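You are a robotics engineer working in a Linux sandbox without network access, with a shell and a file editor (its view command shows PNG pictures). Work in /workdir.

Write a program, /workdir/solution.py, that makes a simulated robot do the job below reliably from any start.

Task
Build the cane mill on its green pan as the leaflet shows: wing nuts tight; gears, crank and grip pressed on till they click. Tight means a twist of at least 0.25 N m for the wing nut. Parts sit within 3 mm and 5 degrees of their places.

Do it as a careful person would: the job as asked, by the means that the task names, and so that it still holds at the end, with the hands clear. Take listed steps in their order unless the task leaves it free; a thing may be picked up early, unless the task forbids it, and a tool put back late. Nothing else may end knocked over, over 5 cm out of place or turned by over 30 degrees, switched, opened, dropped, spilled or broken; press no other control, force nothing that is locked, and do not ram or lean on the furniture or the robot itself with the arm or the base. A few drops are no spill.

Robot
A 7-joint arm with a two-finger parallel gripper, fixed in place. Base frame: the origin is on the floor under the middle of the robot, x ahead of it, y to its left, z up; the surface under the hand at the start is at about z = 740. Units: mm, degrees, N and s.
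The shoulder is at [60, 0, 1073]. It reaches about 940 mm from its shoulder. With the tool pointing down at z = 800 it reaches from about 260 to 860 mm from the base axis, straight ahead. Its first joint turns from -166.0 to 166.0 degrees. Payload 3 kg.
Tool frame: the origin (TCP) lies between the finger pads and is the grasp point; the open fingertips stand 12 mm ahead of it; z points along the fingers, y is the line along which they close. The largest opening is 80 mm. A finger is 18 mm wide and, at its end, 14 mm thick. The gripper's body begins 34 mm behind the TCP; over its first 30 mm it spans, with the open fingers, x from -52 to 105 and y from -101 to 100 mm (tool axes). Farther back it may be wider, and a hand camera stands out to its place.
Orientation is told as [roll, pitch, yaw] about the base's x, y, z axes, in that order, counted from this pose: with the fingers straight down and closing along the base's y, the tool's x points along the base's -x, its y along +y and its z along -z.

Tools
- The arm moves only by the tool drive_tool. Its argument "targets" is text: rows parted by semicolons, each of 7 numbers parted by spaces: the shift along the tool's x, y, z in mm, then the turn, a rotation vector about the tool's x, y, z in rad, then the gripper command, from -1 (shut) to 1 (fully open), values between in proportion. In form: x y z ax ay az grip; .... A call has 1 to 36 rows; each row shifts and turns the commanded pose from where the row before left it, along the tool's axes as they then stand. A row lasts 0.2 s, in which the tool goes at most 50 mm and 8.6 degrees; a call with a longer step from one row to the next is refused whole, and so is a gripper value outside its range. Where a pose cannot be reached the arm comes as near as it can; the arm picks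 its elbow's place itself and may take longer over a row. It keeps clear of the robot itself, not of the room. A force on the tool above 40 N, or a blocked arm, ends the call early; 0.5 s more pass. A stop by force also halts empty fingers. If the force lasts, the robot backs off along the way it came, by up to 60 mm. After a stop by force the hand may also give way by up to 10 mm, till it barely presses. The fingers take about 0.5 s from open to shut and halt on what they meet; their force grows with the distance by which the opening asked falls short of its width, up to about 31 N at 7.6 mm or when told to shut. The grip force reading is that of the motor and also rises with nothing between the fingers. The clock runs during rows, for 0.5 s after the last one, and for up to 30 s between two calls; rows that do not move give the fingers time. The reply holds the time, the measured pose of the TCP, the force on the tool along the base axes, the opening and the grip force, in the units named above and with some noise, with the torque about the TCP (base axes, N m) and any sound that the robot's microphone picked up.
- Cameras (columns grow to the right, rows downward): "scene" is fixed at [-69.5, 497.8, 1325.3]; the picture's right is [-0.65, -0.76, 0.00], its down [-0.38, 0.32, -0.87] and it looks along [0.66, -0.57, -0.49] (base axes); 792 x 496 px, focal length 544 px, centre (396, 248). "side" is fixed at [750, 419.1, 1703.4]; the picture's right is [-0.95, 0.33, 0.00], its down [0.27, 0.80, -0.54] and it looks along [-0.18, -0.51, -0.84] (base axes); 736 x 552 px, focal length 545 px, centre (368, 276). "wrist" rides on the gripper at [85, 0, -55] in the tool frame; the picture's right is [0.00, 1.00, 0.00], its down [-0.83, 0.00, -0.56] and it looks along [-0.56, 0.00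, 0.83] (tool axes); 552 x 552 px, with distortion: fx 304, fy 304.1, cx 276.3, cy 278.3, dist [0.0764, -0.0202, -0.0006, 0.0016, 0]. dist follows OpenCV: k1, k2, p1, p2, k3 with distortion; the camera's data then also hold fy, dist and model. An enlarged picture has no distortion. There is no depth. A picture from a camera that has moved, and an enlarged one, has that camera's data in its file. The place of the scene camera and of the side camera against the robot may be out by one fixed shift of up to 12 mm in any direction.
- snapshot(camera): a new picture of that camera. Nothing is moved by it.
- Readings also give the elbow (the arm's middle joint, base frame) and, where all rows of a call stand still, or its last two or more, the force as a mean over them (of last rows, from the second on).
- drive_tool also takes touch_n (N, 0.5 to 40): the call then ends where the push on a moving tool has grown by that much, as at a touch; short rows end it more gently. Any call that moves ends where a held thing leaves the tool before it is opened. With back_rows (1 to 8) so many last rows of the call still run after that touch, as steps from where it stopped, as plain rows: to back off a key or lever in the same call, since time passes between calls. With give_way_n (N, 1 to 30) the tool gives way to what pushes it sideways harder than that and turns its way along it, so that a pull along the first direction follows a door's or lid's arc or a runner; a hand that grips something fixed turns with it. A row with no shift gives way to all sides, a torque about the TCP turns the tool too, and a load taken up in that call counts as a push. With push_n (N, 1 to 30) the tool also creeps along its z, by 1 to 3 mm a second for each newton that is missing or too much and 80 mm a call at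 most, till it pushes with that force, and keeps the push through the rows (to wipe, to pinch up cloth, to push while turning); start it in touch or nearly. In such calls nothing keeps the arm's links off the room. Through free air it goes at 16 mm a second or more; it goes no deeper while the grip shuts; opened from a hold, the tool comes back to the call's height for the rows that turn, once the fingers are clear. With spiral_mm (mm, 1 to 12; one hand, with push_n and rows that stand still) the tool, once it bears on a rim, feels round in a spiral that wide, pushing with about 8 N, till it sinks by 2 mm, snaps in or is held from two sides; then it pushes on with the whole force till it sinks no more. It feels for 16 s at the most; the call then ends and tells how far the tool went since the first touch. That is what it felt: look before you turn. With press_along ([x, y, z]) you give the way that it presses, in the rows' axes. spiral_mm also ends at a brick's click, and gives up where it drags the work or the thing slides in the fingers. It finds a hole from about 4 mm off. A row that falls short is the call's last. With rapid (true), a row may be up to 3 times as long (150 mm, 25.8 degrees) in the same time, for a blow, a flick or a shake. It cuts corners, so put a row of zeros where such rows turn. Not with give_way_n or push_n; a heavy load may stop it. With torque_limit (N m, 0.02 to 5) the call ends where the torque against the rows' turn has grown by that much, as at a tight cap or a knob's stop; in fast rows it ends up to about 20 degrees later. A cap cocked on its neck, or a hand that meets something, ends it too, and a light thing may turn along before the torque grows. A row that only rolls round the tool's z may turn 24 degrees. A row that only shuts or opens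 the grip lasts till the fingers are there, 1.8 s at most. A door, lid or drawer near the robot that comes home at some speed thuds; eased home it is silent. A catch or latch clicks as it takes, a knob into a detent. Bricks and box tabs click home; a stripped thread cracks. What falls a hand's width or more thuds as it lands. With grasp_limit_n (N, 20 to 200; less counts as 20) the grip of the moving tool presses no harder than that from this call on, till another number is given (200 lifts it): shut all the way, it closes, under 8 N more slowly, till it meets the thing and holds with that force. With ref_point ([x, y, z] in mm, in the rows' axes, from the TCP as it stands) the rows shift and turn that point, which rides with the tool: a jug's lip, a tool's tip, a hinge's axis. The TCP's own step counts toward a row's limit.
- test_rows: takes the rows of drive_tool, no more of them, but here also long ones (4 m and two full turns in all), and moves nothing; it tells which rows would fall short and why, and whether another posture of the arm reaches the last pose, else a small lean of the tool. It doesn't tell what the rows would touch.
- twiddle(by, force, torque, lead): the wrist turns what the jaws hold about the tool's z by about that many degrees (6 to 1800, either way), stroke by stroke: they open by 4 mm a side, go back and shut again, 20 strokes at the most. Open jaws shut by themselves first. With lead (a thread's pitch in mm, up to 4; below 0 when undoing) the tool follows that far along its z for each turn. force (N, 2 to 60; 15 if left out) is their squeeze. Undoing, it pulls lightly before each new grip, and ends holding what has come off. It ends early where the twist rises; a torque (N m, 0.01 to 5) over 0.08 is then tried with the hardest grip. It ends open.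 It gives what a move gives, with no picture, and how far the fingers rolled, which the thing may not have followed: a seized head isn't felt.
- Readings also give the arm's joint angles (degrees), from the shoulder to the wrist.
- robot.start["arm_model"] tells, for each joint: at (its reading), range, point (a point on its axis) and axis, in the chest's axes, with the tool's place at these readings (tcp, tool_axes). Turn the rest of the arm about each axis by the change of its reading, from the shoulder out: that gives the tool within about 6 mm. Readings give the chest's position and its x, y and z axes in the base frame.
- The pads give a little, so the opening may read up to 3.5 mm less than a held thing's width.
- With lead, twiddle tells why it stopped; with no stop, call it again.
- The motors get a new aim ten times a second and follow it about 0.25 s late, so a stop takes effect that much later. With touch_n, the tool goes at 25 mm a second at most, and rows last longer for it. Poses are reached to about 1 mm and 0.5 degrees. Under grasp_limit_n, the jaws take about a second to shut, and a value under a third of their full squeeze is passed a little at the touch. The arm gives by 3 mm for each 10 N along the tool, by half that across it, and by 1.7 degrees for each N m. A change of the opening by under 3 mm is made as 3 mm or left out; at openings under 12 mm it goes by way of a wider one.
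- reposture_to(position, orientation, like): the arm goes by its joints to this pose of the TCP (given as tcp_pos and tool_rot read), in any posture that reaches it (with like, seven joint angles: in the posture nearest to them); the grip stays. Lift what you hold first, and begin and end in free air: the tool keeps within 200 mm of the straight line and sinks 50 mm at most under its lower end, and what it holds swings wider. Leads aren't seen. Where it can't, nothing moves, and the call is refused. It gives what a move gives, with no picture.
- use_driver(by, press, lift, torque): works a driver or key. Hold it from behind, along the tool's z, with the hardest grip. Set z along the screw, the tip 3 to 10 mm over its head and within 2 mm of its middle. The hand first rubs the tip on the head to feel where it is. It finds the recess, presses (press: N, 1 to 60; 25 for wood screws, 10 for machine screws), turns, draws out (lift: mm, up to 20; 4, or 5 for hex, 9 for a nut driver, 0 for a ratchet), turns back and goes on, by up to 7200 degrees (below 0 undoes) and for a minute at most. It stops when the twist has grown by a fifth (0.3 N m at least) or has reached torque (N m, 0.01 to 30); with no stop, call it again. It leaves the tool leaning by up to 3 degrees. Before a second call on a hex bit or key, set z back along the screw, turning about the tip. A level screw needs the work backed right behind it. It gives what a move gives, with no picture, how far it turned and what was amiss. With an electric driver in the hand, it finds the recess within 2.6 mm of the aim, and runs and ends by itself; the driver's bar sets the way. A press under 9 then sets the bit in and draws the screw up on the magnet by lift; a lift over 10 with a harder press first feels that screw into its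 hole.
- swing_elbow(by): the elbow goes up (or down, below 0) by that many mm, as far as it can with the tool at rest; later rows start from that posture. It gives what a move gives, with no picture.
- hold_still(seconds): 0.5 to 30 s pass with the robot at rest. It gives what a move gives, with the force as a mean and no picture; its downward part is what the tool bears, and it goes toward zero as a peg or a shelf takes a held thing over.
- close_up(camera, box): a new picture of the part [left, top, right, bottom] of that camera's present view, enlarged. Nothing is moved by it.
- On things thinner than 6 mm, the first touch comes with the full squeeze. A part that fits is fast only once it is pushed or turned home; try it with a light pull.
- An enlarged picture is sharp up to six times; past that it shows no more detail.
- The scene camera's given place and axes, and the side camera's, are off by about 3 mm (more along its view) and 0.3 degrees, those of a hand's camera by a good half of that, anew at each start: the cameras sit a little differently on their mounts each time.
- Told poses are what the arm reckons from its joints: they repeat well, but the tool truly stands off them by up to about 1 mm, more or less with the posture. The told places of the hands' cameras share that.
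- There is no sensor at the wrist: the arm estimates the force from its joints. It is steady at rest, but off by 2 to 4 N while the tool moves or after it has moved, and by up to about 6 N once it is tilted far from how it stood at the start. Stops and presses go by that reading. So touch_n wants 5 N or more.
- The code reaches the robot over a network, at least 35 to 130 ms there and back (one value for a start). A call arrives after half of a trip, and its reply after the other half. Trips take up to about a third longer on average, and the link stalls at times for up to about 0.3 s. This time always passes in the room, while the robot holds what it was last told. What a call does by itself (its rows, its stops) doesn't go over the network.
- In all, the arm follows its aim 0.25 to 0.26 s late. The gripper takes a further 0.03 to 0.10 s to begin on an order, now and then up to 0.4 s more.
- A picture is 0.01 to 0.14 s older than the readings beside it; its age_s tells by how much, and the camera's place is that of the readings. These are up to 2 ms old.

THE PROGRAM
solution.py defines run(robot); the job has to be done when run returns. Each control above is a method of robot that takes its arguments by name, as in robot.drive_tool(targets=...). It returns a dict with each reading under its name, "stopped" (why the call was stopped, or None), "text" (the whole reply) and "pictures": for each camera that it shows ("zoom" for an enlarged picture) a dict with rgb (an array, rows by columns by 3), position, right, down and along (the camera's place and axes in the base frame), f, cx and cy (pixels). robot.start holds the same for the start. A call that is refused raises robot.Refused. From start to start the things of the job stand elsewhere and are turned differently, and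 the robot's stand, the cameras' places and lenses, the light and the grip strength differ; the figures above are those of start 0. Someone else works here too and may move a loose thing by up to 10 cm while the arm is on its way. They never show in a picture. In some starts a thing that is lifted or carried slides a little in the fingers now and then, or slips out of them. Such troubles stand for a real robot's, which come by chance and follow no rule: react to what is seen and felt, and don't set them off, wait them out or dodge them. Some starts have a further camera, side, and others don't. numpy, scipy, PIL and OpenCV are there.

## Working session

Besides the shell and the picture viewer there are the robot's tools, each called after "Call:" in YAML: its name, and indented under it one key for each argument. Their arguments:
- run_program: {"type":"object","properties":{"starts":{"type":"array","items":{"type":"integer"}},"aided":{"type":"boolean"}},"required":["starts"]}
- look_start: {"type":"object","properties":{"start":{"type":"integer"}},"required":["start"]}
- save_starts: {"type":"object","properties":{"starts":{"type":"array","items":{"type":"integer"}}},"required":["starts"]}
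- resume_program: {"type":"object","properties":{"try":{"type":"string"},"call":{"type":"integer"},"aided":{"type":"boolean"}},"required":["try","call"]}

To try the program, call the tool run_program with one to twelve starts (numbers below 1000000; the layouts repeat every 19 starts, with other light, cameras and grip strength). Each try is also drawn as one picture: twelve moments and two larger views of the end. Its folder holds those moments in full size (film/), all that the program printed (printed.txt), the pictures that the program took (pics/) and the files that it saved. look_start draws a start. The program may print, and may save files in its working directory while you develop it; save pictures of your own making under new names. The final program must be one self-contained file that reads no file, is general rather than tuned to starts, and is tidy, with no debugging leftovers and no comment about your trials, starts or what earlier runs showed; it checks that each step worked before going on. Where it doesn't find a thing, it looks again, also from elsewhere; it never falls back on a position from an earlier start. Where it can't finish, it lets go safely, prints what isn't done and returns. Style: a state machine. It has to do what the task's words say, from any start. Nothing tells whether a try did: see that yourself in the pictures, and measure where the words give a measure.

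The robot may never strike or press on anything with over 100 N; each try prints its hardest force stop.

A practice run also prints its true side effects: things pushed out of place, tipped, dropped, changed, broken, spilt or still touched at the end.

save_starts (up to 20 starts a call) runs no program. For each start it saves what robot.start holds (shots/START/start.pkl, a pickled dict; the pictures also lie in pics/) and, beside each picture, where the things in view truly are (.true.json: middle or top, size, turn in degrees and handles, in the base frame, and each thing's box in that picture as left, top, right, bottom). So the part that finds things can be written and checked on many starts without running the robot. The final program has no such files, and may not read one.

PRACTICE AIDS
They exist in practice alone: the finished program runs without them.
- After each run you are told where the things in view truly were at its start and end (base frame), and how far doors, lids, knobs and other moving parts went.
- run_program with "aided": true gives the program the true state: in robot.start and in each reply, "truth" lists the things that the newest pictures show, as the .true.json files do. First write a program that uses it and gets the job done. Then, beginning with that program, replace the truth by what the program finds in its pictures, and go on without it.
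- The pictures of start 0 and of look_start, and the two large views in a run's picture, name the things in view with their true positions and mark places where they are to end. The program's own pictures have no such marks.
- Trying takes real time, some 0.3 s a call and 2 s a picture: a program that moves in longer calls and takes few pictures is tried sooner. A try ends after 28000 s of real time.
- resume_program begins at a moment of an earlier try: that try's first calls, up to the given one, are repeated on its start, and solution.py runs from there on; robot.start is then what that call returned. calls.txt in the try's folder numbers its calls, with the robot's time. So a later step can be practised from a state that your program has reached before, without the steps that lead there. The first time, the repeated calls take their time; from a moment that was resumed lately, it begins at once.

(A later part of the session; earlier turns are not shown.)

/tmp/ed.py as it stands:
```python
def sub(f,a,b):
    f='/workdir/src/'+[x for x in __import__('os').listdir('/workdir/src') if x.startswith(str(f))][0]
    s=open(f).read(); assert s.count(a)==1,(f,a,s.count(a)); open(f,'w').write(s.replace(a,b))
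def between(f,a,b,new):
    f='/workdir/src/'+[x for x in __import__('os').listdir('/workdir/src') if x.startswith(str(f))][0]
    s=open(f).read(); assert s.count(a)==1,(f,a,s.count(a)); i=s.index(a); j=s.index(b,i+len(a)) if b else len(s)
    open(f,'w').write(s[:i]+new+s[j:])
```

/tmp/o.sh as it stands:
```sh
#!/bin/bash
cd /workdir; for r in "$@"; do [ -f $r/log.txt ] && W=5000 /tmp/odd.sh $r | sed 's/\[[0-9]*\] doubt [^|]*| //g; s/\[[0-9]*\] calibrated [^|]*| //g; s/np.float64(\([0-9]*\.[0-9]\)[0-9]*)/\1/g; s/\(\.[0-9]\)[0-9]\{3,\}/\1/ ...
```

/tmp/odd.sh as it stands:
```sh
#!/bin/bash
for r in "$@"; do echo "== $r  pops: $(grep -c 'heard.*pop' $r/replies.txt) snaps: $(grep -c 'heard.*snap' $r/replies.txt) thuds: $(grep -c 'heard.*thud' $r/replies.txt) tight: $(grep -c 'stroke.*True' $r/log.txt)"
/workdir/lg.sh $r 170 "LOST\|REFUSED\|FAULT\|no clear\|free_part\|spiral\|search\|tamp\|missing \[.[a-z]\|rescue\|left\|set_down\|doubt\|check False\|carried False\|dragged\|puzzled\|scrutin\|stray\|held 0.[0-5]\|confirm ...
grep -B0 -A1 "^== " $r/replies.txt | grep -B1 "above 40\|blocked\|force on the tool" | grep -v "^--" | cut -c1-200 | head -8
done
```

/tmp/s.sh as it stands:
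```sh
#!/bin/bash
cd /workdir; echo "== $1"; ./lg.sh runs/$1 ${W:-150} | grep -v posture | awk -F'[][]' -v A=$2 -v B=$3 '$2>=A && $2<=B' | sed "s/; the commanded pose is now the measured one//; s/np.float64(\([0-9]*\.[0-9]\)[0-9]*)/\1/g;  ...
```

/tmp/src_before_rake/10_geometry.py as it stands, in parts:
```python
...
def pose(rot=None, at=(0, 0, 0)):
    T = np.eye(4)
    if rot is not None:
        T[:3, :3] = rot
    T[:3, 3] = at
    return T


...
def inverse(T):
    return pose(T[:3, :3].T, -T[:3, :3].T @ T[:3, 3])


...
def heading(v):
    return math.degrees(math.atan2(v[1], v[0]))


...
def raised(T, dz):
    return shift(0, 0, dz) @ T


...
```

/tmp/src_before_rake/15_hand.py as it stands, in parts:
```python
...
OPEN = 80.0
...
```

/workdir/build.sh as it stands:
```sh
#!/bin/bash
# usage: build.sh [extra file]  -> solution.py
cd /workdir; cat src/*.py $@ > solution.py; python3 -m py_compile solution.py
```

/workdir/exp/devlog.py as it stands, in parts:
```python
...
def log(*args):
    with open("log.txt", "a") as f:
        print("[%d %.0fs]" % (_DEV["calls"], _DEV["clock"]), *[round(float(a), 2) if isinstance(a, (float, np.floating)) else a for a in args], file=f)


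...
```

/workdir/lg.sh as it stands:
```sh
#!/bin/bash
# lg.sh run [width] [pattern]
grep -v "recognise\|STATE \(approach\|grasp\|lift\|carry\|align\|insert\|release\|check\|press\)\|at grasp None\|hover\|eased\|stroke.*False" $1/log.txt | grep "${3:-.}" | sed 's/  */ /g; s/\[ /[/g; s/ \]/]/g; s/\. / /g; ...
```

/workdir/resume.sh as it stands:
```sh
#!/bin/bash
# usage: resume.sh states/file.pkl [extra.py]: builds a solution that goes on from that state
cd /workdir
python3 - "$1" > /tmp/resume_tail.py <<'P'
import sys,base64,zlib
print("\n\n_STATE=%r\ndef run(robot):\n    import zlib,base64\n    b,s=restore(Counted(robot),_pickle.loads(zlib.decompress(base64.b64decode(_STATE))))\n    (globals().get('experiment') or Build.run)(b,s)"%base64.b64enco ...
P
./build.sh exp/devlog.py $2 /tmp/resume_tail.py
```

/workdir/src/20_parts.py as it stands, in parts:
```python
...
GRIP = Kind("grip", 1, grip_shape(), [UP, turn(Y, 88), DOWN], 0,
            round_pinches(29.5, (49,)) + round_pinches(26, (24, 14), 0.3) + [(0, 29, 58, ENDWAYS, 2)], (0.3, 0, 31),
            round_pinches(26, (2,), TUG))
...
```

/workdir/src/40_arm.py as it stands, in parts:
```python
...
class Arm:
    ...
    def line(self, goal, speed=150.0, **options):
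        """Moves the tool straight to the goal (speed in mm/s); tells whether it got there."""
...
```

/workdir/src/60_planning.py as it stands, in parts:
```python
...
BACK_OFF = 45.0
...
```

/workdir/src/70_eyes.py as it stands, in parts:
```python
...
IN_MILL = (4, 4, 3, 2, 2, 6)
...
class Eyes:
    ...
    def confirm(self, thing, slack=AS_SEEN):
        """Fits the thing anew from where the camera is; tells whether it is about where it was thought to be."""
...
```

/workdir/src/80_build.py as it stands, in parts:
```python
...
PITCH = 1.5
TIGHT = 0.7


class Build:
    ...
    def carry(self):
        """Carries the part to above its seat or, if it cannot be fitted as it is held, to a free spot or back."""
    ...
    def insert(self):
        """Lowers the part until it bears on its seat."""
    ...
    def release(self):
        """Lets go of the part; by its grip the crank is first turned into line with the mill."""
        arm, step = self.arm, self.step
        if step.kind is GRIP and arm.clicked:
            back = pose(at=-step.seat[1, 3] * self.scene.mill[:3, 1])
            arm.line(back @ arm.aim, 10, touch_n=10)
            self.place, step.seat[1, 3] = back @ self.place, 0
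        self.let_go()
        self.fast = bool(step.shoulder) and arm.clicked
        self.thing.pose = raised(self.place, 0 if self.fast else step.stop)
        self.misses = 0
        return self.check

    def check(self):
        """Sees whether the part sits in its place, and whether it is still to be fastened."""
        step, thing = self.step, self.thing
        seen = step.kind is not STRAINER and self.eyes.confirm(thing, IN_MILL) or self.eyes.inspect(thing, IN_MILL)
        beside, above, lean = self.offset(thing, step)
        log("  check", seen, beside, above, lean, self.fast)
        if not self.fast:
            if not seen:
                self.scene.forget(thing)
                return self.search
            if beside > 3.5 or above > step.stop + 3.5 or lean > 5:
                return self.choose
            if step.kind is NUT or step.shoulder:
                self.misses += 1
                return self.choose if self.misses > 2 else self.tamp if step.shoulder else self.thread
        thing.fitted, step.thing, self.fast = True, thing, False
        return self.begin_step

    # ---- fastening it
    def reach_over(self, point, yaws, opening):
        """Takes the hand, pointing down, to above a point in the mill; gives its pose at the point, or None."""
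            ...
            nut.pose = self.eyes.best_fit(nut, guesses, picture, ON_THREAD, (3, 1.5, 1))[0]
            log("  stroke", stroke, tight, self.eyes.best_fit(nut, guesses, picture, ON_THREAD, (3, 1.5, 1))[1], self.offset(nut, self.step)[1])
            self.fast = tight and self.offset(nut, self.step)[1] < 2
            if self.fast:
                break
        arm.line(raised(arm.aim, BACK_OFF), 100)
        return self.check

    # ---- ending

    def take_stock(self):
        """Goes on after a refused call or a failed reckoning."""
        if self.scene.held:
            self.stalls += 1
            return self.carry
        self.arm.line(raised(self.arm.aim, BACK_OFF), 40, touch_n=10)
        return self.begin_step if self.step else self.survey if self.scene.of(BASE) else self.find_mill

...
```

```bash
cd /workdir && W=800 /tmp/o.sh runs/045_start*
```

```text
== runs/045_start106  pops: 0 snaps: 5 thuds: 0 tight: 2
[64] rescue grasp at [129.2 0.8 21] span 69.64 tilt [23.6] drag [-59.9 3.2 0] True | [73] dragged None [-1.5 2.9 4.4] | [77] c bridge 0.09 | [79] c bridge 0.08 | [100] set_down bridge | [112] rescue grasp at [47.7 3 5.8] span 34.29 tilt [4.4] drag None False | [125] set_down crank | [671] set_down crank | 
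== runs/045_start125  pops: 0 snaps: 5 thuds: 0 tight: 2
[47] left sleeve [736.4 360.3 787.6] | [64] search bridge | [68] rescue grasp at [129.2 0.8 20.8] span 69.65 tilt [23.7] drag [-59.9 3 0] True | [77] dragged None [0.4 1.3 -0.8] | [84] rescue grasp at [105 0 15] span 45.8 tilt [0.1] drag [-30 -52 0] False | [93] dragged None [0 1.6 -0.2] | [101] rescue grasp at [47.7 3 5.8] span 34.3 tilt [4.6] drag None False | [114] set_down crank | [663] set_down crank | 
== runs/045_start144  pops: 0 snaps: 5 thuds: 0 tight: 2
[84] set_down steel gear | [96] rescue grasp at [-129.1 -1 24.8] span 60.66 tilt [26.4] drag [-55.2 23.5 0] True | [105] dragged None [0.3 0 1.6] | [109] c bridge 0.1 | [111] c bridge 0.12 | [117] rescue grasp at [-80 -0.4 19] span 48.12 tilt [7.4] drag [-46 38.6 0] False | [126] dragged None [-0.7 1.2 -0.2] | [134] rescue grasp at [47.6 3 5.9] span 34.27 tilt [3.8] drag [10.4 59.1 0] False | [143] dragged None [-0.4 0.6 0.7] | [166] set_down crank | [496] c wing nut 0.0 | [498] c wing nut 0.0 | [499] left wing nut [633.4 186.1 750.9] | [500] search wing nut | [514] scrutinising wing nut 0.77 | [514] scrutinised wing nut 0.77 (0.3, 0.3) | [740] set_down crank | 
== runs/045_start182  pops: 0 snaps: 5 thuds: 0 tight: 2
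[88] set_down steel gear | [99] rescue grasp at [129.2 1 25.2] span 60.67 tilt [26.7] drag [-59.9 3.3 0] True | [108] dragged None [1.7 0.2 -1.8] | [112] c bridge 0.08 | [114] c bridge 0.13 | [120] rescue grasp at [129.6 0 15] span 45.8 tilt [7.7] drag [-46 38.6 0] False | [129] dragged None [0.8 -0.5 -0.4] | [137] rescue grasp at [47.7 3 5.9] span 34.28 tilt [4.1] drag None False | [151] set_down crank | [172] scrutinising strainer 0.82 | [172] scrutinised strainer 0.82 (1.4, 2.2) | [346] c bridge 0.03 | [348] c bridge 0.03 | [349] left bridge [758.7 -393 750.8] | [350] search bridge | [364] scrutinising bridge 0.73 | [364] scrutinised bridge 0.73 (0.9, 0.5) | [727] set_down crank | 
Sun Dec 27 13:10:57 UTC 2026
```

Call:
run_program:
  starts: [114,115,116,117,118,120,121,122,123,124,126,127]
  aided: true

```text
start 114: the program ran to its end; ended at 986 s after 687 calls; force stops 0; side effects: none; picture: runs/046_start114/film.png
truly, at the start (base frame, mm): side roller middle [791.0, 204.0, 810.0], turned -142.0 degrees; side roller middle [760.0, -29.0, 810.0], turned -33.0 degrees; drive roller middle [717.0, 63.0, 822.0], turned 119.0 degrees; spacer sleeve middle [606.0, 293.0, 796.0], turned -78.0 degrees; spacer sleeve middle [622.0, 215.0, 796.0], turned -78.0 degrees; mill bridge middle [701.0, -474.0, 750.0], turned -97.0 degrees; juice strainer middle [443.0, 120.0, 756.0], turned -113.0 degrees; wing nut middle [404.0, 269.0, 751.0], turned -48.0 degrees; wing nut middle [464.0, -109.0, 751.0], turned -134.0 degrees; brass gear middle [420.0, -386.0, 754.0], turned -168.0 degrees; steel gear middle [412.0, -490.0, 752.0], turned 95.0 degrees; steel gear middle [558.0, -641.0, 752.0], turned -70.0 degrees; mill crank middle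 [480.0, -239.0, 752.0], turned 108.0 degrees; crank grip middle [596.0, -458.0, 754.0], turned -101.0 degrees; peg board middle [614.0, 254.0, 754.0], turned -78.0 degrees
truly, at the end (base frame, mm): side roller middle [632.0, -156.0, 852.0], turned -18.0 degrees; side roller middle [632.0, -44.0, 852.0], turned 61.0 degrees; drive roller middle [632.0, -100.0, 865.0], turned 67.0 degrees; spacer sleeve middle [632.0, -225.0, 828.0], turned 141.0 degrees; spacer sleeve middle [632.0, 24.0, 828.0], turned 145.0 degrees; mill bridge middle [632.0, -100.0, 886.0], turned -90.0 degrees; juice strainer middle [561.0, -100.0, 786.0], turned -146.0 degrees; wing nut middle [632.0, -225.0, 907.0], turned 72.0 degrees; wing nut middle [632.0, 25.0, 907.0], turned 159.0 degrees; brass gear middle [632.0, -100.0, 911.0], turned 74.0 degrees; steel gear middle [632.0, -43.0, 910.0], turned 74.0 degrees; steel gear middle [632.0, -156.0, 910.0], turned 106.0 degrees; mill crank middle [632.0, -155.0, 947.0], turned -90.0 degrees; crank grip middle [633.0, -211.0, 966.0], turned -26.0 degrees
Done.

start 115: the program ran to its end; ended at 955 s after 644 calls; force stops 0; side effects: none; picture: runs/046_start115/film.png
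truly, at the start (base frame, mm): side roller middle [573.0, 569.0, 810.0], turned -25.0 degrees; side roller middle [734.0, 490.0, 810.0], turned -81.0 degrees; drive roller middle [353.0, 356.0, 822.0], turned 14.0 degrees; spacer sleeve middle [528.0, 474.0, 796.0], turned -89.0 degrees; spacer sleeve middle [529.0, 394.0, 796.0], turned -89.0 degrees; mill bridge middle [715.0, -315.0, 750.0], turned -88.0 degrees; juice strainer middle [402.0, 171.0, 756.0], turned 153.0 degrees; wing nut middle [740.0, 354.0, 751.0], turned -128.0 degrees; wing nut middle [696.0, 11.0, 751.0], turned 135.0 degrees; brass gear middle [526.0, -302.0, 754.0], turned -124.0 degrees; steel gear middle [350.0, -222.0, 752.0], turned -138.0 degrees; steel gear middle [626.0, -467.0, 752.0], turned -117.0 degrees; mill crank middle [341.0, -75.0, 752.0], turned 57.0 degrees; crank grip middle [718.0, -88.0, 754.0], turned 96.0 degrees
truly, at the end (base frame, mm): side roller middle [582.0, 106.0, 852.0], turned 142.0 degrees; side roller middle [582.0, -6.0, 852.0], turned 29.0 degrees; drive roller middle [582.0, 49.0, 865.0], turned 109.0 degrees; spacer sleeve middle [582.0, -75.0, 828.0], turned -59.0 degrees; spacer sleeve middle [581.0, 175.0, 828.0], turned -61.0 degrees; mill bridge middle [583.0, 50.0, 886.0], turned -90.0 degrees; juice strainer middle [510.0, 50.0, 786.0], turned 134.0 degrees; wing nut middle [582.0, -75.0, 907.0], turned -80.0 degrees; wing nut middle [582.0, 175.0, 907.0], turned 79.0 degrees; brass gear middle [582.0, 48.0, 911.0], turned -123.0 degrees; steel gear middle [583.0, 106.0, 910.0], turned -27.0 degrees; steel gear middle [582.0, -6.0, 910.0], turned 172.0 degrees; mill crank middle [583.0, -5.0, 947.0], turned -89.0 degrees; crank grip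 middle [584.0, -62.0, 966.0], turned -6.0 degrees
Done.

start 116: the program ran to its end; ended at 1068 s after 698 calls; force stops 0; side effects: none; picture: runs/046_start116/film.png
truly, at the start (base frame, mm): side roller middle [575.0, 561.0, 810.0], turned -66.0 degrees; side roller middle [757.0, 240.0, 767.0], turned -93.0 degrees; drive roller middle [796.0, 302.0, 822.0], turned 164.0 degrees; spacer sleeve middle [562.0, 425.0, 796.0], turned -90.0 degrees; spacer sleeve middle [562.0, 345.0, 796.0], turned -90.0 degrees; mill bridge middle [651.0, -479.0, 750.0], turned 62.0 degrees; juice strainer middle [448.0, 428.0, 756.0], turned 46.0 degrees; wing nut middle [691.0, 129.0, 751.0], turned 3.0 degrees; wing nut middle [730.0, 78.0, 751.0], turned -133.0 degrees; brass gear middle [447.0, -222.0, 754.0], turned 90.0 degrees; steel gear middle [356.0, -414.0, 752.0], turned 147.0 degrees; steel gear middle [386.0, -35.0, 752.0], turned -129.0 degrees; mill crank middle [707.0, -61.0, 752.0], turned 68.0 degrees; crank grip middle [636.0, -192.0, 754.0], turned -106.0 degrees
truly, at the end (base frame, mm): side roller middle [582.0, -56.0, 852.0], turned 18.0 degrees; side roller middle [582.0, 56.0, 852.0], turned 132.0 degrees; drive roller middle [582.0, 0.0, 865.0], turned -25.0 degrees; spacer sleeve middle [582.0, -126.0, 828.0], turned -98.0 degrees; spacer sleeve middle [582.0, 125.0, 828.0], turned 107.0 degrees; mill bridge middle [582.0, 1.0, 886.0], turned 90.0 degrees; juice strainer middle [512.0, 0.0, 786.0], turned 179.0 degrees; wing nut middle [582.0, 125.0, 907.0], turned -27.0 degrees; wing nut middle [582.0, -125.0, 907.0], turned 123.0 degrees; brass gear middle [582.0, 0.0, 911.0], turned 40.0 degrees; steel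 gear middle [582.0, 55.0, 910.0], turned -85.0 degrees; steel gear middle [582.0, -56.0, 910.0], turned 173.0 degrees; mill crank middle [582.0, -54.0, 947.0], turned -90.0 degrees; crank grip middle [583.0, -110.0, 967.0], turned -119.0 degrees
Done.

start 117: the program ran to its end; ended at 1000 s after 691 calls; force stops 0; side effects: none; picture: runs/046_start117/film.png
truly, at the start (base frame, mm): side roller middle [536.0, 558.0, 810.0], turned 119.0 degrees; side roller middle [822.0, 397.0, 810.0], turned 133.0 degrees; drive roller middle [785.0, 94.0, 822.0], turned -59.0 degrees; spacer sleeve middle [617.0, 461.0, 796.0], turned -100.0 degrees; spacer sleeve middle [602.0, 382.0, 796.0], turned -100.0 degrees; mill bridge middle [701.0, -282.0, 750.0], turned -94.0 degrees; juice strainer middle [470.0, 258.0, 756.0], turned -143.0 degrees; wing nut middle [400.0, 202.0, 751.0], turned -141.0 degrees; wing nut middle [528.0, 419.0, 751.0], turned 108.0 degrees; brass gear middle [469.0, -416.0, 754.0], turned 171.0 degrees; steel gear middle [502.0, -137.0, 752.0], turned -14.0 degrees; steel gear middle [463.0, 6.0, 752.0], turned 18.0 degrees; mill crank middle [812.0, -310.0, 752.0], turned 72.0 degrees; crank grip middle [393.0, -286.0, 754.0], turned -81.0 degrees; peg board middle [609.0, 421.0, 754.0], turned -100.0 degrees
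truly, at the end (base frame, mm): side roller middle [632.0, 156.0, 852.0], turned -157.0 degrees; side roller middle [632.0, 44.0, 852.0], turned -96.0 degrees; drive roller middle [632.0, 99.0, 865.0], turned 151.0 degrees; spacer sleeve middle [632.0, -25.0, 828.0], turned 147.0 degrees; spacer sleeve middle [632.0, 225.0, 828.0], turned 12.0 degrees; mill bridge middle [632.0, 100.0, 886.0], turned 90.0 degrees; juice strainer middle [561.0, 100.0, 786.0], turned -38.0 degrees; wing nut middle [632.0, 225.0, 907.0], turned 168.0 degrees; wing nut middle [632.0, -25.0, 907.0], turned 25.0 degrees; brass gear middle [632.0, 99.0, 911.0], turned 140.0 degrees; steel gear middle [632.0, 43.0, 910.0], turned -57.0 degrees; steel gear middle [632.0, 157.0, 910.0], turned 74.0 degrees; mill crank middle [632.0, 45.0, 946.0], turned -90.0 degrees; crank grip middle [633.0, -12.0, 966.0], turned -38.0 degrees
Done.

start 118: the program ran to its end; ended at 1154 s after 752 calls; force stops 0; side effects: none; picture: runs/046_start118/film.png
truly, at the start (base frame, mm): side roller middle [556.0, 315.0, 810.0], turned 91.0 degrees; side roller middle [444.0, 128.0, 810.0], turned 146.0 degrees; drive roller middle [758.0, 226.0, 822.0], turned -47.0 degrees; spacer sleeve middle [610.0, 527.0, 796.0], turned -91.0 degrees; spacer sleeve middle [609.0, 447.0, 796.0], turned -91.0 degrees; mill bridge middle [685.0, -242.0, 750.0], turned -85.0 degrees; juice strainer middle [409.0, 295.0, 756.0], turned 20.0 degrees; wing nut middle [563.0, 627.0, 751.0], turned 146.0 degrees; wing nut middle [726.0, 122.0, 751.0], turned 166.0 degrees; brass gear middle [594.0, -321.0, 754.0], turned 174.0 degrees; steel gear middle [777.0, 34.0, 752.0], turned 24.0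 degrees; steel gear middle [482.0, -14.0, 752.0], turned -66.0 degrees; mill crank middle [582.0, -170.0, 761.0], turned -106.0 degrees; crank grip middle [470.0, -132.0, 754.0], turned 78.0 degrees
truly, at the end (base frame, mm): side roller middle [632.0, 44.0, 852.0], turned -10.0 degrees; side roller middle [632.0, 156.0, 852.0], turned 174.0 degrees; drive roller middle [632.0, 100.0, 865.0], turned -71.0 degrees; spacer sleeve middle [632.0, -24.0, 828.0], turned 34.0 degrees; spacer sleeve middle [632.0, 225.0, 828.0], turned -179.0 degrees; mill bridge middle [632.0, 100.0, 886.0], turned 90.0 degrees; juice strainer middle [560.0, 100.0, 786.0], turned 133.0 degrees; wing nut middle [632.0, -25.0, 907.0], turned 172.0 degrees; wing nut middle [632.0, 225.0, 907.0], turned 171.0 degrees; brass gear middle [632.0, 100.0, 911.0], turned 104.0 degrees; steel gear middle [633.0, 44.0, 910.0], turned 10.0 degrees; steel gear middle [633.0, 155.0, 910.0], turned -56.0 degrees; mill crank middle [634.0, 46.0, 947.0], turned -88.0 degrees; crank grip middle [635.0, -11.0, 967.0], turned -4.0 degrees
Done.

start 120: the program ran to its end; ended at 732 s after 449 calls; force stops 0; side effects: none; picture: runs/046_start120/film.png
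truly, at the start (base frame, mm): side roller middle [429.0, 312.0, 810.0], turned 85.0 degrees; side roller middle [757.0, 131.0, 810.0], turned -13.0 degrees; drive roller middle [756.0, 215.0, 822.0], turned 103.0 degrees; spacer sleeve middle [558.0, 394.0, 796.0], turned -107.0 degrees; spacer sleeve middle [534.0, 318.0, 796.0], turned -107.0 degrees; mill bridge middle [827.0, -321.0, 750.0], turned -74.0 degrees; juice strainer middle [698.0, 562.0, 756.0], turned -126.0 degrees; wing nut middle [436.0, 383.0, 751.0], turned -45.0 degrees; wing nut middle [599.0, 575.0, 751.0], turned 130.0 degrees; brass gear middle [622.0, -439.0, 754.0], turned 59.0 degrees; steel gear middle [380.0, -283.0, 752.0], turned 142.0 degrees; steel gear middle [539.0, -259.0, 752.0], turned -148.0 degrees; mill crank middle [519.0, -128.0, 752.0], turned 116.0 degrees; crank grip middle [440.0, -180.0, 754.0], turned 13.0 degrees
truly, at the end (base frame, mm): side roller middle [429.0, 312.0, 810.0], turned 85.0 degrees; side roller middle [757.0, 131.0, 810.0], turned -13.0 degrees; drive roller middle [756.0, 215.0, 822.0], turned 103.0 degrees; spacer sleeve middle [558.0, 394.0, 796.0], turned -107.0 degrees; spacer sleeve middle [534.0, 318.0, 796.0], turned -107.0 degrees; mill bridge middle [827.0, -321.0, 750.0], turned -74.0 degrees; juice strainer middle [137.0, 228.0, 16.0], turned 24.0 degrees; wing nut middle [436.0, 383.0, 751.0], turned -45.0 degrees; wing nut middle [599.0, 574.0, 751.0], turned 125.0 degrees; brass gear middle [622.0, -439.0, 754.0], turned 59.0 degrees; steel gear middle [380.0, -283.0, 752.0], turned 142.0 degrees; steel gear middle [539.0, -259.0, 752.0], turned -148.0 degrees; mill crank middle [519.0, -128.0, 752.0], turned 116.0 degrees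; crank grip middle [440.0, -180.0, 754.0], turned 13.0 degrees
Not done: strainer, drive roller, side roller, side roller, sleeve, sleeve, bridge, wing nut, wing nut, brass gear, steel gear, steel gear, crank, grip

start 121: the program ran to its end; ended at 922 s after 663 calls; force stops 0; side effects: none; picture: runs/046_start121/film.png
truly, at the start (base frame, mm): side roller middle [478.0, 389.0, 810.0], turned -116.0 degrees; side roller middle [724.0, -4.0, 810.0], turned -9.0 degrees; drive roller middle [714.0, 124.0, 822.0], turned 14.0 degrees; spacer sleeve middle [572.0, 333.0, 796.0], turned -93.0 degrees; spacer sleeve middle [567.0, 253.0, 796.0], turned -93.0 degrees; mill bridge middle [697.0, -429.0, 750.0], turned 113.0 degrees; juice strainer middle [843.0, 339.0, 756.0], turned 124.0 degrees; wing nut middle [364.0, 96.0, 751.0], turned 173.0 degrees; wing nut middle [376.0, 37.0, 751.0], turned 72.0 degrees; brass gear middle [327.0, -312.0, 754.0], turned 151.0 degrees; steel gear middle [376.0, -66.0, 752.0], turned -40.0 degrees; steel gear middle [358.0, -196.0, 752.0], turned 22.0 degrees; mill crank middle [706.0, -177.0, 752.0], turned 39.0 degrees; crank grip middle [506.0, -474.0, 754.0], turned 5.0 degrees
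truly, at the end (base frame, mm): side roller middle [582.0, 56.0, 852.0], turned 92.0 degrees; side roller middle [582.0, -56.0, 852.0], turned 6.0 degrees; drive roller middle [582.0, 0.0, 865.0], turned -145.0 degrees; spacer sleeve middle [582.0, -125.0, 828.0], turned -125.0 degrees; spacer sleeve middle [582.0, 125.0, 828.0], turned 115.0 degrees; mill bridge middle [582.0, 0.0, 886.0], turned -90.0 degrees; juice strainer middle [512.0, 0.0, 786.0], turned -42.0 degrees; wing nut middle [582.0, -125.0, 907.0], turned 56.0 degrees; wing nut middle [582.0, 125.0, 907.0], turned -27.0 degrees; brass gear middle [582.0, -1.0, 911.0], turned -156.0 degrees; steel gear middle [582.0, -57.0, 910.0], turned -89.0 degrees; steel gear middle [582.0, 57.0, 910.0], turned 107.0 degrees; mill crank middle [582.0, -55.0, 947.0], turned -90.0 degrees; crank grip middle [582.0, -111.0, 967.0], turned -5.0 degrees
Done.

start 122: the program ran to its end; ended at 978 s after 707 calls; force stops 0; side effects: none; picture: runs/046_start122/film.png
truly, at the start (base frame, mm): side roller middle [481.0, 407.0, 810.0], turned 62.0 degrees; side roller middle [802.0, 323.0, 810.0], turned -121.0 degrees; drive roller middle [703.0, 479.0, 822.0], turned -120.0 degrees; spacer sleeve middle [560.0, 425.0, 796.0], turned -90.0 degrees; spacer sleeve middle [561.0, 345.0, 796.0], turned -90.0 degrees; mill bridge middle [616.0, -359.0, 750.0], turned 102.0 degrees; juice strainer middle [718.0, 125.0, 756.0], turned 38.0 degrees; wing nut middle [481.0, 249.0, 751.0], turned -129.0 degrees; wing nut middle [332.0, 224.0, 751.0], turned -127.0 degrees; brass gear middle [339.0, -444.0, 754.0], turned -28.0 degrees; steel gear middle [444.0, -193.0, 752.0], turned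 -8.0 degrees; steel gear middle [484.0, -296.0, 752.0], turned -177.0 degrees; mill crank middle [349.0, -16.0, 752.0], turned 118.0 degrees; crank grip middle [719.0, -367.0, 754.0], turned -113.0 degrees
truly, at the end (base frame, mm): side roller middle [582.0, 56.0, 852.0], turned 17.0 degrees; side roller middle [582.0, -56.0, 852.0], turned -9.0 degrees; drive roller middle [582.0, -1.0, 865.0], turned 24.0 degrees; spacer sleeve middle [582.0, -125.0, 828.0], turned -162.0 degrees; spacer sleeve middle [582.0, 125.0, 828.0], turned -58.0 degrees; mill bridge middle [582.0, 0.0, 886.0], turned 90.0 degrees; juice strainer middle [511.0, 0.0, 786.0], turned -133.0 degrees; wing nut middle [582.0, 125.0, 907.0], turned 106.0 degrees; wing nut middle [582.0, -125.0, 907.0], turned 56.0 degrees; brass gear middle [583.0, -1.0, 911.0], turned 8.0 degrees; steel gear middle [582.0, 56.0, 910.0], turned 106.0 degrees; steel gear middle [582.0, -56.0, 910.0], turned -120.0 degrees; mill crank middle [582.0, -55.0, 946.0], turned -90.0 degrees; crank grip middle [583.0, -112.0, 966.0], turned -75.0 degrees
Done.

start 123: the program ran to its end; ended at 1111 s after 741 calls; force stops 0; side effects: none; picture: runs/046_start123/film.png
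truly, at the start (base frame, mm): side roller middle [756.0, 462.0, 767.0], turned -83.0 degrees; side roller middle [727.0, 81.0, 810.0], turned -57.0 degrees; drive roller middle [766.0, 329.0, 822.0], turned -7.0 degrees; spacer sleeve middle [536.0, 395.0, 796.0], turned -98.0 degrees; spacer sleeve middle [525.0, 315.0, 796.0], turned -98.0 degrees; mill bridge middle [643.0, -384.0, 750.0], turned -88.0 degrees; juice strainer middle [327.0, 90.0, 756.0], turned 18.0 degrees; wing nut middle [357.0, 342.0, 751.0], turned -140.0 degrees; wing nut middle [436.0, 291.0, 751.0], turned -153.0 degrees; brass gear middle [426.0, -274.0, 754.0], turned 85.0 degrees; steel gear middle [696.0, -97.0, 752.0], turned 100.0 degrees; steel gear middle [400.0, -389.0, 752.0], turned 64.0 degrees; mill crank middle [286.0, -115.0, 752.0], turned -108.0 degrees; crank grip middle [761.0, -297.0, 754.0], turned -168.0 degrees
truly, at the end (base frame, mm): side roller middle [582.0, -56.0, 852.0], turned 62.0 degrees; side roller middle [582.0, 56.0, 852.0], turned -3.0 degrees; drive roller middle [582.0, 0.0, 865.0], turned 140.0 degrees; spacer sleeve middle [582.0, -125.0, 828.0], turned 45.0 degrees; spacer sleeve middle [582.0, 125.0, 828.0], turned 71.0 degrees; mill bridge middle [582.0, 1.0, 886.0], turned -90.0 degrees; juice strainer middle [511.0, 1.0, 786.0], turned 1.0 degrees; wing nut middle [582.0, 125.0, 907.0], turned 29.0 degrees; wing nut middle [582.0, -125.0, 907.0], turned -60.0 degrees; brass gear middle [582.0, 0.0, 911.0], turned 170.0 degrees; steel gear middle [582.0, -56.0, 910.0], turned -123.0 degrees; steel gear middle [582.0, 56.0, 910.0], turned -156.0 degrees; mill crank middle [583.0, -54.0, 947.0], turned -90.0 degrees; crank grip middle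 [583.0, -111.0, 967.0], turned 1.0 degrees
Done.

start 124: the simulator could not run this start; take another

start 126: the program ran to its end; ended at 1175 s after 762 calls; force stops 0; side effects: none; picture: runs/046_start126/film.png
truly, at the start (base frame, mm): side roller middle [889.0, 326.0, 810.0], turned -139.0 degrees; side roller middle [574.0, 154.0, 768.0], turned -63.0 degrees; drive roller middle [777.0, -96.0, 822.0], turned 48.0 degrees; spacer sleeve middle [520.0, 259.0, 796.0], turned -66.0 degrees; spacer sleeve middle [548.0, 207.0, 800.0], turned -79.0 degrees; mill bridge middle [489.0, -423.0, 750.0], turned -99.0 degrees; juice strainer middle [772.0, 65.0, 756.0], turned -36.0 degrees; wing nut middle [632.0, 260.0, 751.0], turned 99.0 degrees; wing nut middle [499.0, 388.0, 751.0], turned 175.0 degrees; brass gear middle [753.0, -535.0, 754.0], turned -29.0 degrees; steel gear middle [687.0, -372.0, 752.0], turned 174.0 degrees; steel gear middle [393.0, -99.0, 752.0], turned 176.0 degrees; mill crank middle [741.0, -268.0, 752.0], turned 25.0 degrees; crank grip middle [627.0, -547.0, 754.0], turned 151.0 degrees
truly, at the end (base frame, mm): side roller middle [632.0, -106.0, 852.0], turned -2.0 degrees; side roller middle [632.0, 6.0, 852.0], turned -92.0 degrees; drive roller middle [632.0, -50.0, 865.0], turned -89.0 degrees; spacer sleeve middle [632.0, 74.0, 828.0], turned -7.0 degrees; spacer sleeve middle [632.0, -175.0, 828.0], turned -22.0 degrees; mill bridge middle [633.0, -50.0, 886.0], turned -90.0 degrees; juice strainer middle [562.0, -51.0, 786.0], turned -36.0 degrees; wing nut middle [632.0, -175.0, 907.0], turned -152.0 degrees; wing nut middle [632.0, 75.0, 907.0], turned -126.0 degrees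; brass gear middle [632.0, -51.0, 911.0], turned -155.0 degrees; steel gear middle [633.0, -106.0, 910.0], turned -25.0 degrees; steel gear middle [632.0, 7.0, 910.0], turned 107.0 degrees; mill crank middle [633.0, -104.0, 947.0], turned -90.0 degrees; crank grip middle [633.0, -161.0, 967.0], turned -48.0 degrees
Done.

start 127: the program ran to its end; ended at 1130 s after 716 calls; force stops 0; side effects: none; picture: runs/046_start127/film.png
truly, at the start (base frame, mm): side roller middle [817.0, 458.0, 810.0], turned -128.0 degrees; side roller middle [764.0, 403.0, 767.0], turned -90.0 degrees; drive roller middle [367.0, 283.0, 822.0], turned 29.0 degrees; spacer sleeve middle [469.0, 442.0, 796.0], turned -108.0 degrees; spacer sleeve middle [444.0, 366.0, 796.0], turned -108.0 degrees; mill bridge middle [615.0, -293.0, 750.0], turned -89.0 degrees; juice strainer middle [391.0, 107.0, 756.0], turned 113.0 degrees; wing nut middle [734.0, 271.0, 751.0], turned 15.0 degrees; wing nut middle [447.0, 534.0, 751.0], turned 148.0 degrees; brass gear middle [713.0, -134.0, 754.0], turned -176.0 degrees; steel gear middle [706.0, 98.0, 752.0], turned 21.0 degrees; steel gear middle [443.0, -224.0, 752.0], turned -32.0 degrees; mill crank middle [545.0, -304.0, 752.0], turned -87.0 degrees; crank grip middle [786.0, -206.0, 754.0], turned -175.0 degrees
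truly, at the end (base frame, mm): side roller middle [582.0, 44.0, 852.0], turned 4.0 degrees; side roller middle [582.0, 156.0, 852.0], turned 107.0 degrees; drive roller middle [582.0, 100.0, 865.0], turned -36.0 degrees; spacer sleeve middle [582.0, -25.0, 828.0], turned -154.0 degrees; spacer sleeve middle [582.0, 225.0, 828.0], turned -56.0 degrees; mill bridge middle [582.0, 100.0, 886.0], turned -90.0 degrees; juice strainer middle [511.0, 101.0, 786.0], turned 109.0 degrees; wing nut middle [582.0, -25.0, 907.0], turned 111.0 degrees; wing nut middle [582.0, 225.0, 907.0], turned -14.0 degrees; brass gear middle [582.0, 99.0, 911.0], turned -158.0 degrees; steel gear middle [583.0, 44.0, 910.0], turned -53.0 degrees; steel gear middle [582.0, 156.0, 910.0], turned 8.0 degrees; mill crank middle [582.0, 46.0, 947.0], turned -90.0 degrees; crank grip middle [582.0, -11.0, 967.0], turned 17.0 degrees
Done.
```

```bash
cd /workdir && W=600 /tmp/o.sh runs/046_start*; /tmp/s.sh 046_start120 55 110 | cut -c1-150 | head -30; /tmp/s.sh 046_start118 680 760 | cut -c1-150 | tail -42
```

```text
== runs/046_start114  pops: 0 snaps: 5 thuds: 0 tight: 2
[585] set_down crank | [593] c crank 0.22 | [595] c crank 0.3 | [648] set_down grip | 
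== runs/046_start115  pops: 0 snaps: 5 thuds: 0 tight: 2
[379] free_part wing nut | [386] free_part wing nut | [387] spiral | 
== runs/046_start116  pops: 0 snaps: 5 thuds: 0 tight: 2
[125] set_down side roller | [602] set_down crank | [660] set_down grip | 
== runs/046_start117  pops: 0 snaps: 5 thuds: 0 tight: 2
[150] LOST slip 0.0 [822.1 398.2 845.3] | [152] search side roller | [603] set_down crank | [624] LOST slip 0.0 [503.6 -178 795.2] | [626] search crank | 
== runs/046_start118  pops: 0 snaps: 5 thuds: 1 tight: 2
[374] LOST slip 0.0 [557.8 547.4 797.9] | [376] search wing nut | [398] set_down wing nut | [421] set_down wing nut | [589] LOST slip 0.0 [557.2 161.2 965.9] | [591] search steel gear | [670] c crank 0.14 | [674] c crank 0.12 | [676] c crank 0.12 | [677] left crank [582.5 -170.4 759.9] | [678] search crank | [687] scrutinising crank 0.67 | [687] scrutinised crank 0.67 (1.1, 0.3) | 
== runs/046_start120  pops: 0 snaps: 0 thuds: 1 tight: 0
[70] LOST slip 0.0 [698.6 561.3 861] | [72] search strainer | [89] LOST slip 0.0 [636.9 499.2 856.9] | [91] search strainer | [139] stray 5 [719.6 213.4 751.2] | [146] stray 5 [732.9 366.6 754] | [153] stray 5 [733.1 460 754] | [163] puzzled strainer 0.0 [726.3 412.2 729.8] 33.54 3 [730.6 412.1 729.6] | [163] stray 5 [459.5 310.5 754] | [174] stray 5 [726.2 141 751] | [183] puzzled strainer 0.22 [696.7 106.5 754.6] 176.05 3 [699.6 106.5 754.7] | [187] stray 5 [699.4 3.7 776.8] | [194] puzzled strainer 0.3 [695.7 -35 765.5] 48.37 3 [700.5 -34.4 764.3] | [194] stray 5 [826 -3.9 774.2] | [204] pu
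== runs/046_start121  pops: 0 snaps: 5 thuds: 0 tight: 2
[592] set_down crank | 
== runs/046_start122  pops: 0 snaps: 5 thuds: 0 tight: 2
[60] c strainer 0.21 | [62] c strainer 0.09 | [64] c strainer 0.17 | [65] left strainer [717.4 124.5 756.2] | [66] search strainer | [84] scrutinising strainer 0.76 | [84] scrutinised strainer 0.76 (0.9, 2.1) | [634] set_down crank | 
== runs/046_start123  pops: 0 snaps: 5 thuds: 0 tight: 2
[144] set_down side roller | [257] c bridge 0.0 | [259] c bridge 0.0 | [260] left bridge [642.5 -384.1 750.9] | [261] search bridge | [270] scrutinising bridge 0.85 | [270] scrutinised bridge 0.85 (0.1, 0.1) | [431] free_part wing nut | [438] free_part wing nut | [439] spiral | [646] set_down crank | [703] set_down grip | 
== runs/046_start126  pops: 0 snaps: 5 thuds: 0 tight: 2
[63] stray 3 [548.2 214.2 762.8] | [69] puzzled sleeve 0.79 [549.2 205.6 800.3] 27.69 3 [547.5 212.4 806] | [157] set_down side roller | [317] c wing nut 0.0 | [319] c wing nut 0.03 | [320] left wing nut [500.8 387.8 752.2] | [321] search wing nut | [330] scrutinising wing nut 0.78 | [330] scrutinised wing nut 0.78 (0.9, 0.1) | [668] set_down crank | [722] set_down grip | 
== runs/046_start127  pops: 0 snaps: 5 thuds: 0 tight: 2
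[114] set_down side roller | [187] LOST slip 0.0 [443.7 366 829.3] | [189] search sleeve | [678] set_down grip | 
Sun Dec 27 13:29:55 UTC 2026
== 046_start120
[57] confirm strainer 0.89 0 [0.5 1.5 0.3] 0.26
[57] holes 0.41 1.0
[58] move 1.27 True grasp at [-1 -0.6 27.8] w 42 tilt [22.6] at [698.9 561.4 755.2]
[63] confirm strainer 0.87 0 [-0.3 0 -0.1] 0.78
[63] holes 0.39 0.98
[67] width 41.3 42 28.3 [1.5 0.9 -0.9]
[69] held 0.85 [-0.1 -0.3 -0.2] [-0.1 0.1 0]
[70] carried False True tilt [22.5] 0.0 stopped in row 2: the held thing left the tool
[70] recover strainer
[70] LOST stopped in row 2: the held thing left the tool 0.0 [698.6 561.3 861]
[72] search strainer
[75] missing []
[75] choose strainer
[77] confirm strainer 0.92 0 [-0.4 0 0] 0.2
[77] holes 0.41 1.0
[78] move 1.06 True grasp at [-1 -0.6 27.8] w 42 tilt [22.5] at [656.2 593.7 755]
[82] confirm strainer 0.9 0 [0 -0.1 -0.2] 0.15
[82] holes 0.39 0.98
[86] width 41.0 42 27.4 [0 -0.8 0.5]
[88] held 0.84 [0 -0.3 0] [0 0.1 0]
[89] carried False True tilt [16.6] 0.0 stopped in row 4: the held thing left the tool
[89] recover strainer
[89] LOST stopped in row 4: the held thing left the tool 0.0 [636.9 499.2 856.9]
[91] search strainer
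[94] doubt 5 [982.3 292.5 754]
== 046_start118
[680] confirm crank 0.9 0 [-0.4 -0.5 -0.2] 0.14
[687] scrutinising crank 0.67
[687] leaning 0.67 (1.1, 0.31)
[687] scrutinised crank 0.67 (1.1, 0.31)
[687] move 1.06 True grasp at [0 0 28] w 30 tilt [0.3] at [544.3 -221.9 760.5]
[691] confirm crank 0.92 0 [-0.2 -0.2 -0.4] 0.39
[695] width 29.6 30 43.4 [0.6 -1.1 0.2]
[697] held 0.93 [-0.6 0 0.1] [-0.3 0.1 -0.3]
[703] carried True True tilt [0.6] 29.6 None
[704] held 0.93 [0.1 0 -0.1] [0 0.1 0]
[709] held 0.92 [0.1 0 -0.1] [-0.3 0.1 0.1]
[709] inserted stopped in row 8: 0.71 1.26 0.27 [-1.8 0.5 -0.5] [0.2 -0.3 0.1] []
[710] pressed 18 None False [-4.5 -1 15.9] 0.97
[711] pressed 23 None False [-6.1 -1.5 21.7] 1.17
[712] pressed 27 None True [-6.3 -1 23.7] -0.43
[716] confirm crank 0.93 0 [0.2 -1.4 -0.3] 0.97
[716] check True 1.11 0.49 0.88 True
[716] begin_step crank
[716] locate_seat grip
[718] confirm crank 0.87 0 [1.2 0.6 -0.1] 0.35
[718] shaft [0.9 2.4]
[718] choose grip
[722] confirm grip 0.92 0 [-0.4 0 -0.2] 0.05
[723] move 4.78 True grasp at [-2.1 0 51.1] w 29.5 tilt [42.9] at [470 -132 753.6]
[727] confirm grip 0.93 0 [0 -0.4 0] 0.05
[731] width 27.5 29.5 42.9 [-1.2 0.3 1.3]
[733] held 0.85 [0 -1 -7.8] [0 -13.1 -0.2]
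[738] carried True True tilt [31.9] 27.5 None
[739] held 0.87 [0.9 -0.7 0.5] [0.3 -2.2 0.9]
[744] held 0.88 [0.5 -0.1 -0.1] [0.1 -0.8 0.2]
[744] inserted None 1.7 1.04 0.56 [-2.6 -0.1 7.3] [0.1 -0.2 0.1] []
[745] pressed 18 None True [-2.2 -0.4 17.1] 0.13
[750] confirm grip 0.92 0 [3.2 0.5 0.4] 1.25
[750] check True 3.25 0.43 0.48 True
[750] begin_step grip
[750] finish grip
```

```bash
cd /workdir && cat > /tmp/e4.py <<'EOF'
import sys; sys.path.insert(0,'/tmp')
from ed import *
sub('80','''        """Lets go of the part; by its grip the crank is first turned into line with the mill."""
        arm, step = self.arm, self.step
        if step.kind is GRIP and arm.clicked:
            back = pose(at=-step.seat[1, 3] * self.scene.mill[:3, 1])
            arm.line(back @ arm.aim, 10, touch_n=10)
            self.place, step.seat[1, 3] = back @ self.place, 0
''','''        """Lets go of the part in the mill."""
        arm, step = self.arm, self.step
''')
sub('80','''        thing.fitted, step.thing, self.fast = True, thing, False
        return self.begin_step
''','''        thing.fitted, step.thing, self.fast = True, thing, False
        return self.true_up if step.kind is GRIP else self.begin_step
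''')
sub('80','''    # ---- ending
''','''    def true_up(self):
        """Turns the crank into line with the mill by pinching its grip, going beyond to make up for the play."""
        arm, grip, mill, aim = self.arm, self.thing, self.scene.mill, None
        for _ in range(5):
            x, y, z = carry(inverse(mill), grip.pose[:3, 3])
            log("  true", x, y, aim)
            if not IN_LINE < abs(y) < 30:
                break
            aim = -np.sign(y) if aim is None or aim * y > 0 else np.clip(aim - y, -5, 5)
            tool = self.reach_over(carry(mill, (x, aim, z + 50)), heading(mill[:, 0]) + np.array([0, 180]), OPEN)
            if tool is None:
                break
            if arm.line(tool, 25, touch_n=9):
                arm.grip(0)
                arm.grip(OPEN)
            arm.line(raised(tool, BACK_OFF), 80)
            grip.pose = pose(at=-y * mill[:3, 1]) @ grip.pose
            if not self.eyes.confirm(grip, IN_MILL):
                break
        return self.begin_step

    # ---- ending
''')
sub('80','''TIGHT = 0.7
''','''TIGHT = 0.7
IN_LINE = 0.8
''')
EOF
python3 /tmp/e4.py; ls runs/046_start118/states | tail -8; ./resume.sh runs/046_start118/states/0746_release.pkl
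```

```text
0733_carry.pkl
0738_align.pkl
0742_insert.pkl
0744_press.pkl
0746_release.pkl
0749_check.pkl
0750_begin_step.pkl
0750_finish.pkl
```

```bash
cd /workdir && ls && wc -l src/*.py && cat build.sh resume.sh
```

```text
__pycache__
build.sh
dev.py
exp
final.py
lg.sh
lib0.py
mont.py
pics
resume.sh
runs
shots
solution.py
src
start0
stitch.py
tmp
   217 src/10_geometry.py
    68 src/15_hand.py
   217 src/20_parts.py
   186 src/30_vision.py
   192 src/35_finding.py
   178 src/40_arm.py
    84 src/50_scene.py
    39 src/55_steps.py
   535 src/60_planning.py
   434 src/70_eyes.py
   536 src/80_build.py
  2686 total
#!/bin/bash
# usage: build.sh [extra file]  -> solution.py
cd /workdir; cat src/*.py $@ > solution.py; python3 -m py_compile solution.py
#!/bin/bash
# usage: resume.sh states/file.pkl [extra.py]: builds a solution that goes on from that state
cd /workdir
python3 - "$1" > /tmp/resume_tail.py <<'P'
import sys,base64,zlib
print("\n\n_STATE=%r\ndef run(robot):\n    import zlib,base64\n    b,s=restore(Counted(robot),_pickle.loads(zlib.decompress(base64.b64decode(_STATE))))\n    (globals().get('experiment') or Build.run)(b,s)"%base64.b64encode(zlib.compress(open(sys.argv[1],'rb').read())))
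P
./build.sh exp/devlog.py $2 /tmp/resume_tail.py
```

Call:
resume_program:
  try: "046_start118"
  call: 746
  aided: true

```text
start 118: the program ran to its end; ended at 1167 s after 13 calls; force stops 0; side effects: none; picture: runs/047_start118/film.png
truly, at the start (base frame, mm): side roller middle [556.0, 315.0, 810.0], turned 91.0 degrees; side roller middle [444.0, 128.0, 810.0], turned 146.0 degrees; drive roller middle [758.0, 226.0, 822.0], turned -47.0 degrees; spacer sleeve middle [610.0, 527.0, 796.0], turned -91.0 degrees; spacer sleeve middle [609.0, 447.0, 796.0], turned -91.0 degrees; mill bridge middle [685.0, -242.0, 750.0], turned -85.0 degrees; juice strainer middle [409.0, 295.0, 756.0], turned 20.0 degrees; wing nut middle [563.0, 627.0, 751.0], turned 146.0 degrees; wing nut middle [726.0, 122.0, 751.0], turned 166.0 degrees; brass gear middle [594.0, -321.0, 754.0], turned 174.0 degrees; steel gear middle [777.0, 34.0, 752.0], turned 24.0 degrees; steel gear middle [482.0, -14.0, 752.0], turned -66.0 degrees; mill crank middle [582.0, -170.0, 761.0], turned -106.0 degrees; crank grip middle [470.0, -132.0, 754.0], turned 78.0 degrees
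truly, at the end (base frame, mm): side roller middle [632.0, 44.0, 852.0], turned -10.0 degrees; side roller middle [632.0, 156.0, 852.0], turned 174.0 degrees; drive roller middle [632.0, 100.0, 865.0], turned -73.0 degrees; spacer sleeve middle [632.0, -24.0, 828.0], turned 34.0 degrees; spacer sleeve middle [632.0, 225.0, 828.0], turned -179.0 degrees; mill bridge middle [632.0, 100.0, 886.0], turned 90.0 degrees; juice strainer middle [560.0, 100.0, 786.0], turned 133.0 degrees; wing nut middle [632.0, -25.0, 907.0], turned 172.0 degrees; wing nut middle [632.0, 225.0, 907.0], turned 171.0 degrees; brass gear middle [632.0, 100.0, 911.0], turned 103.0 degrees; steel gear middle [633.0, 44.0, 910.0], turned 10.0 degrees; steel gear middle [633.0, 155.0, 910.0], turned -56.0 degrees; mill crank middle [632.0, 46.0, 947.0], turned -90.0 degrees; crank grip middle [632.0, -11.0, 967.0], turned -7.0 degrees
Done.
```

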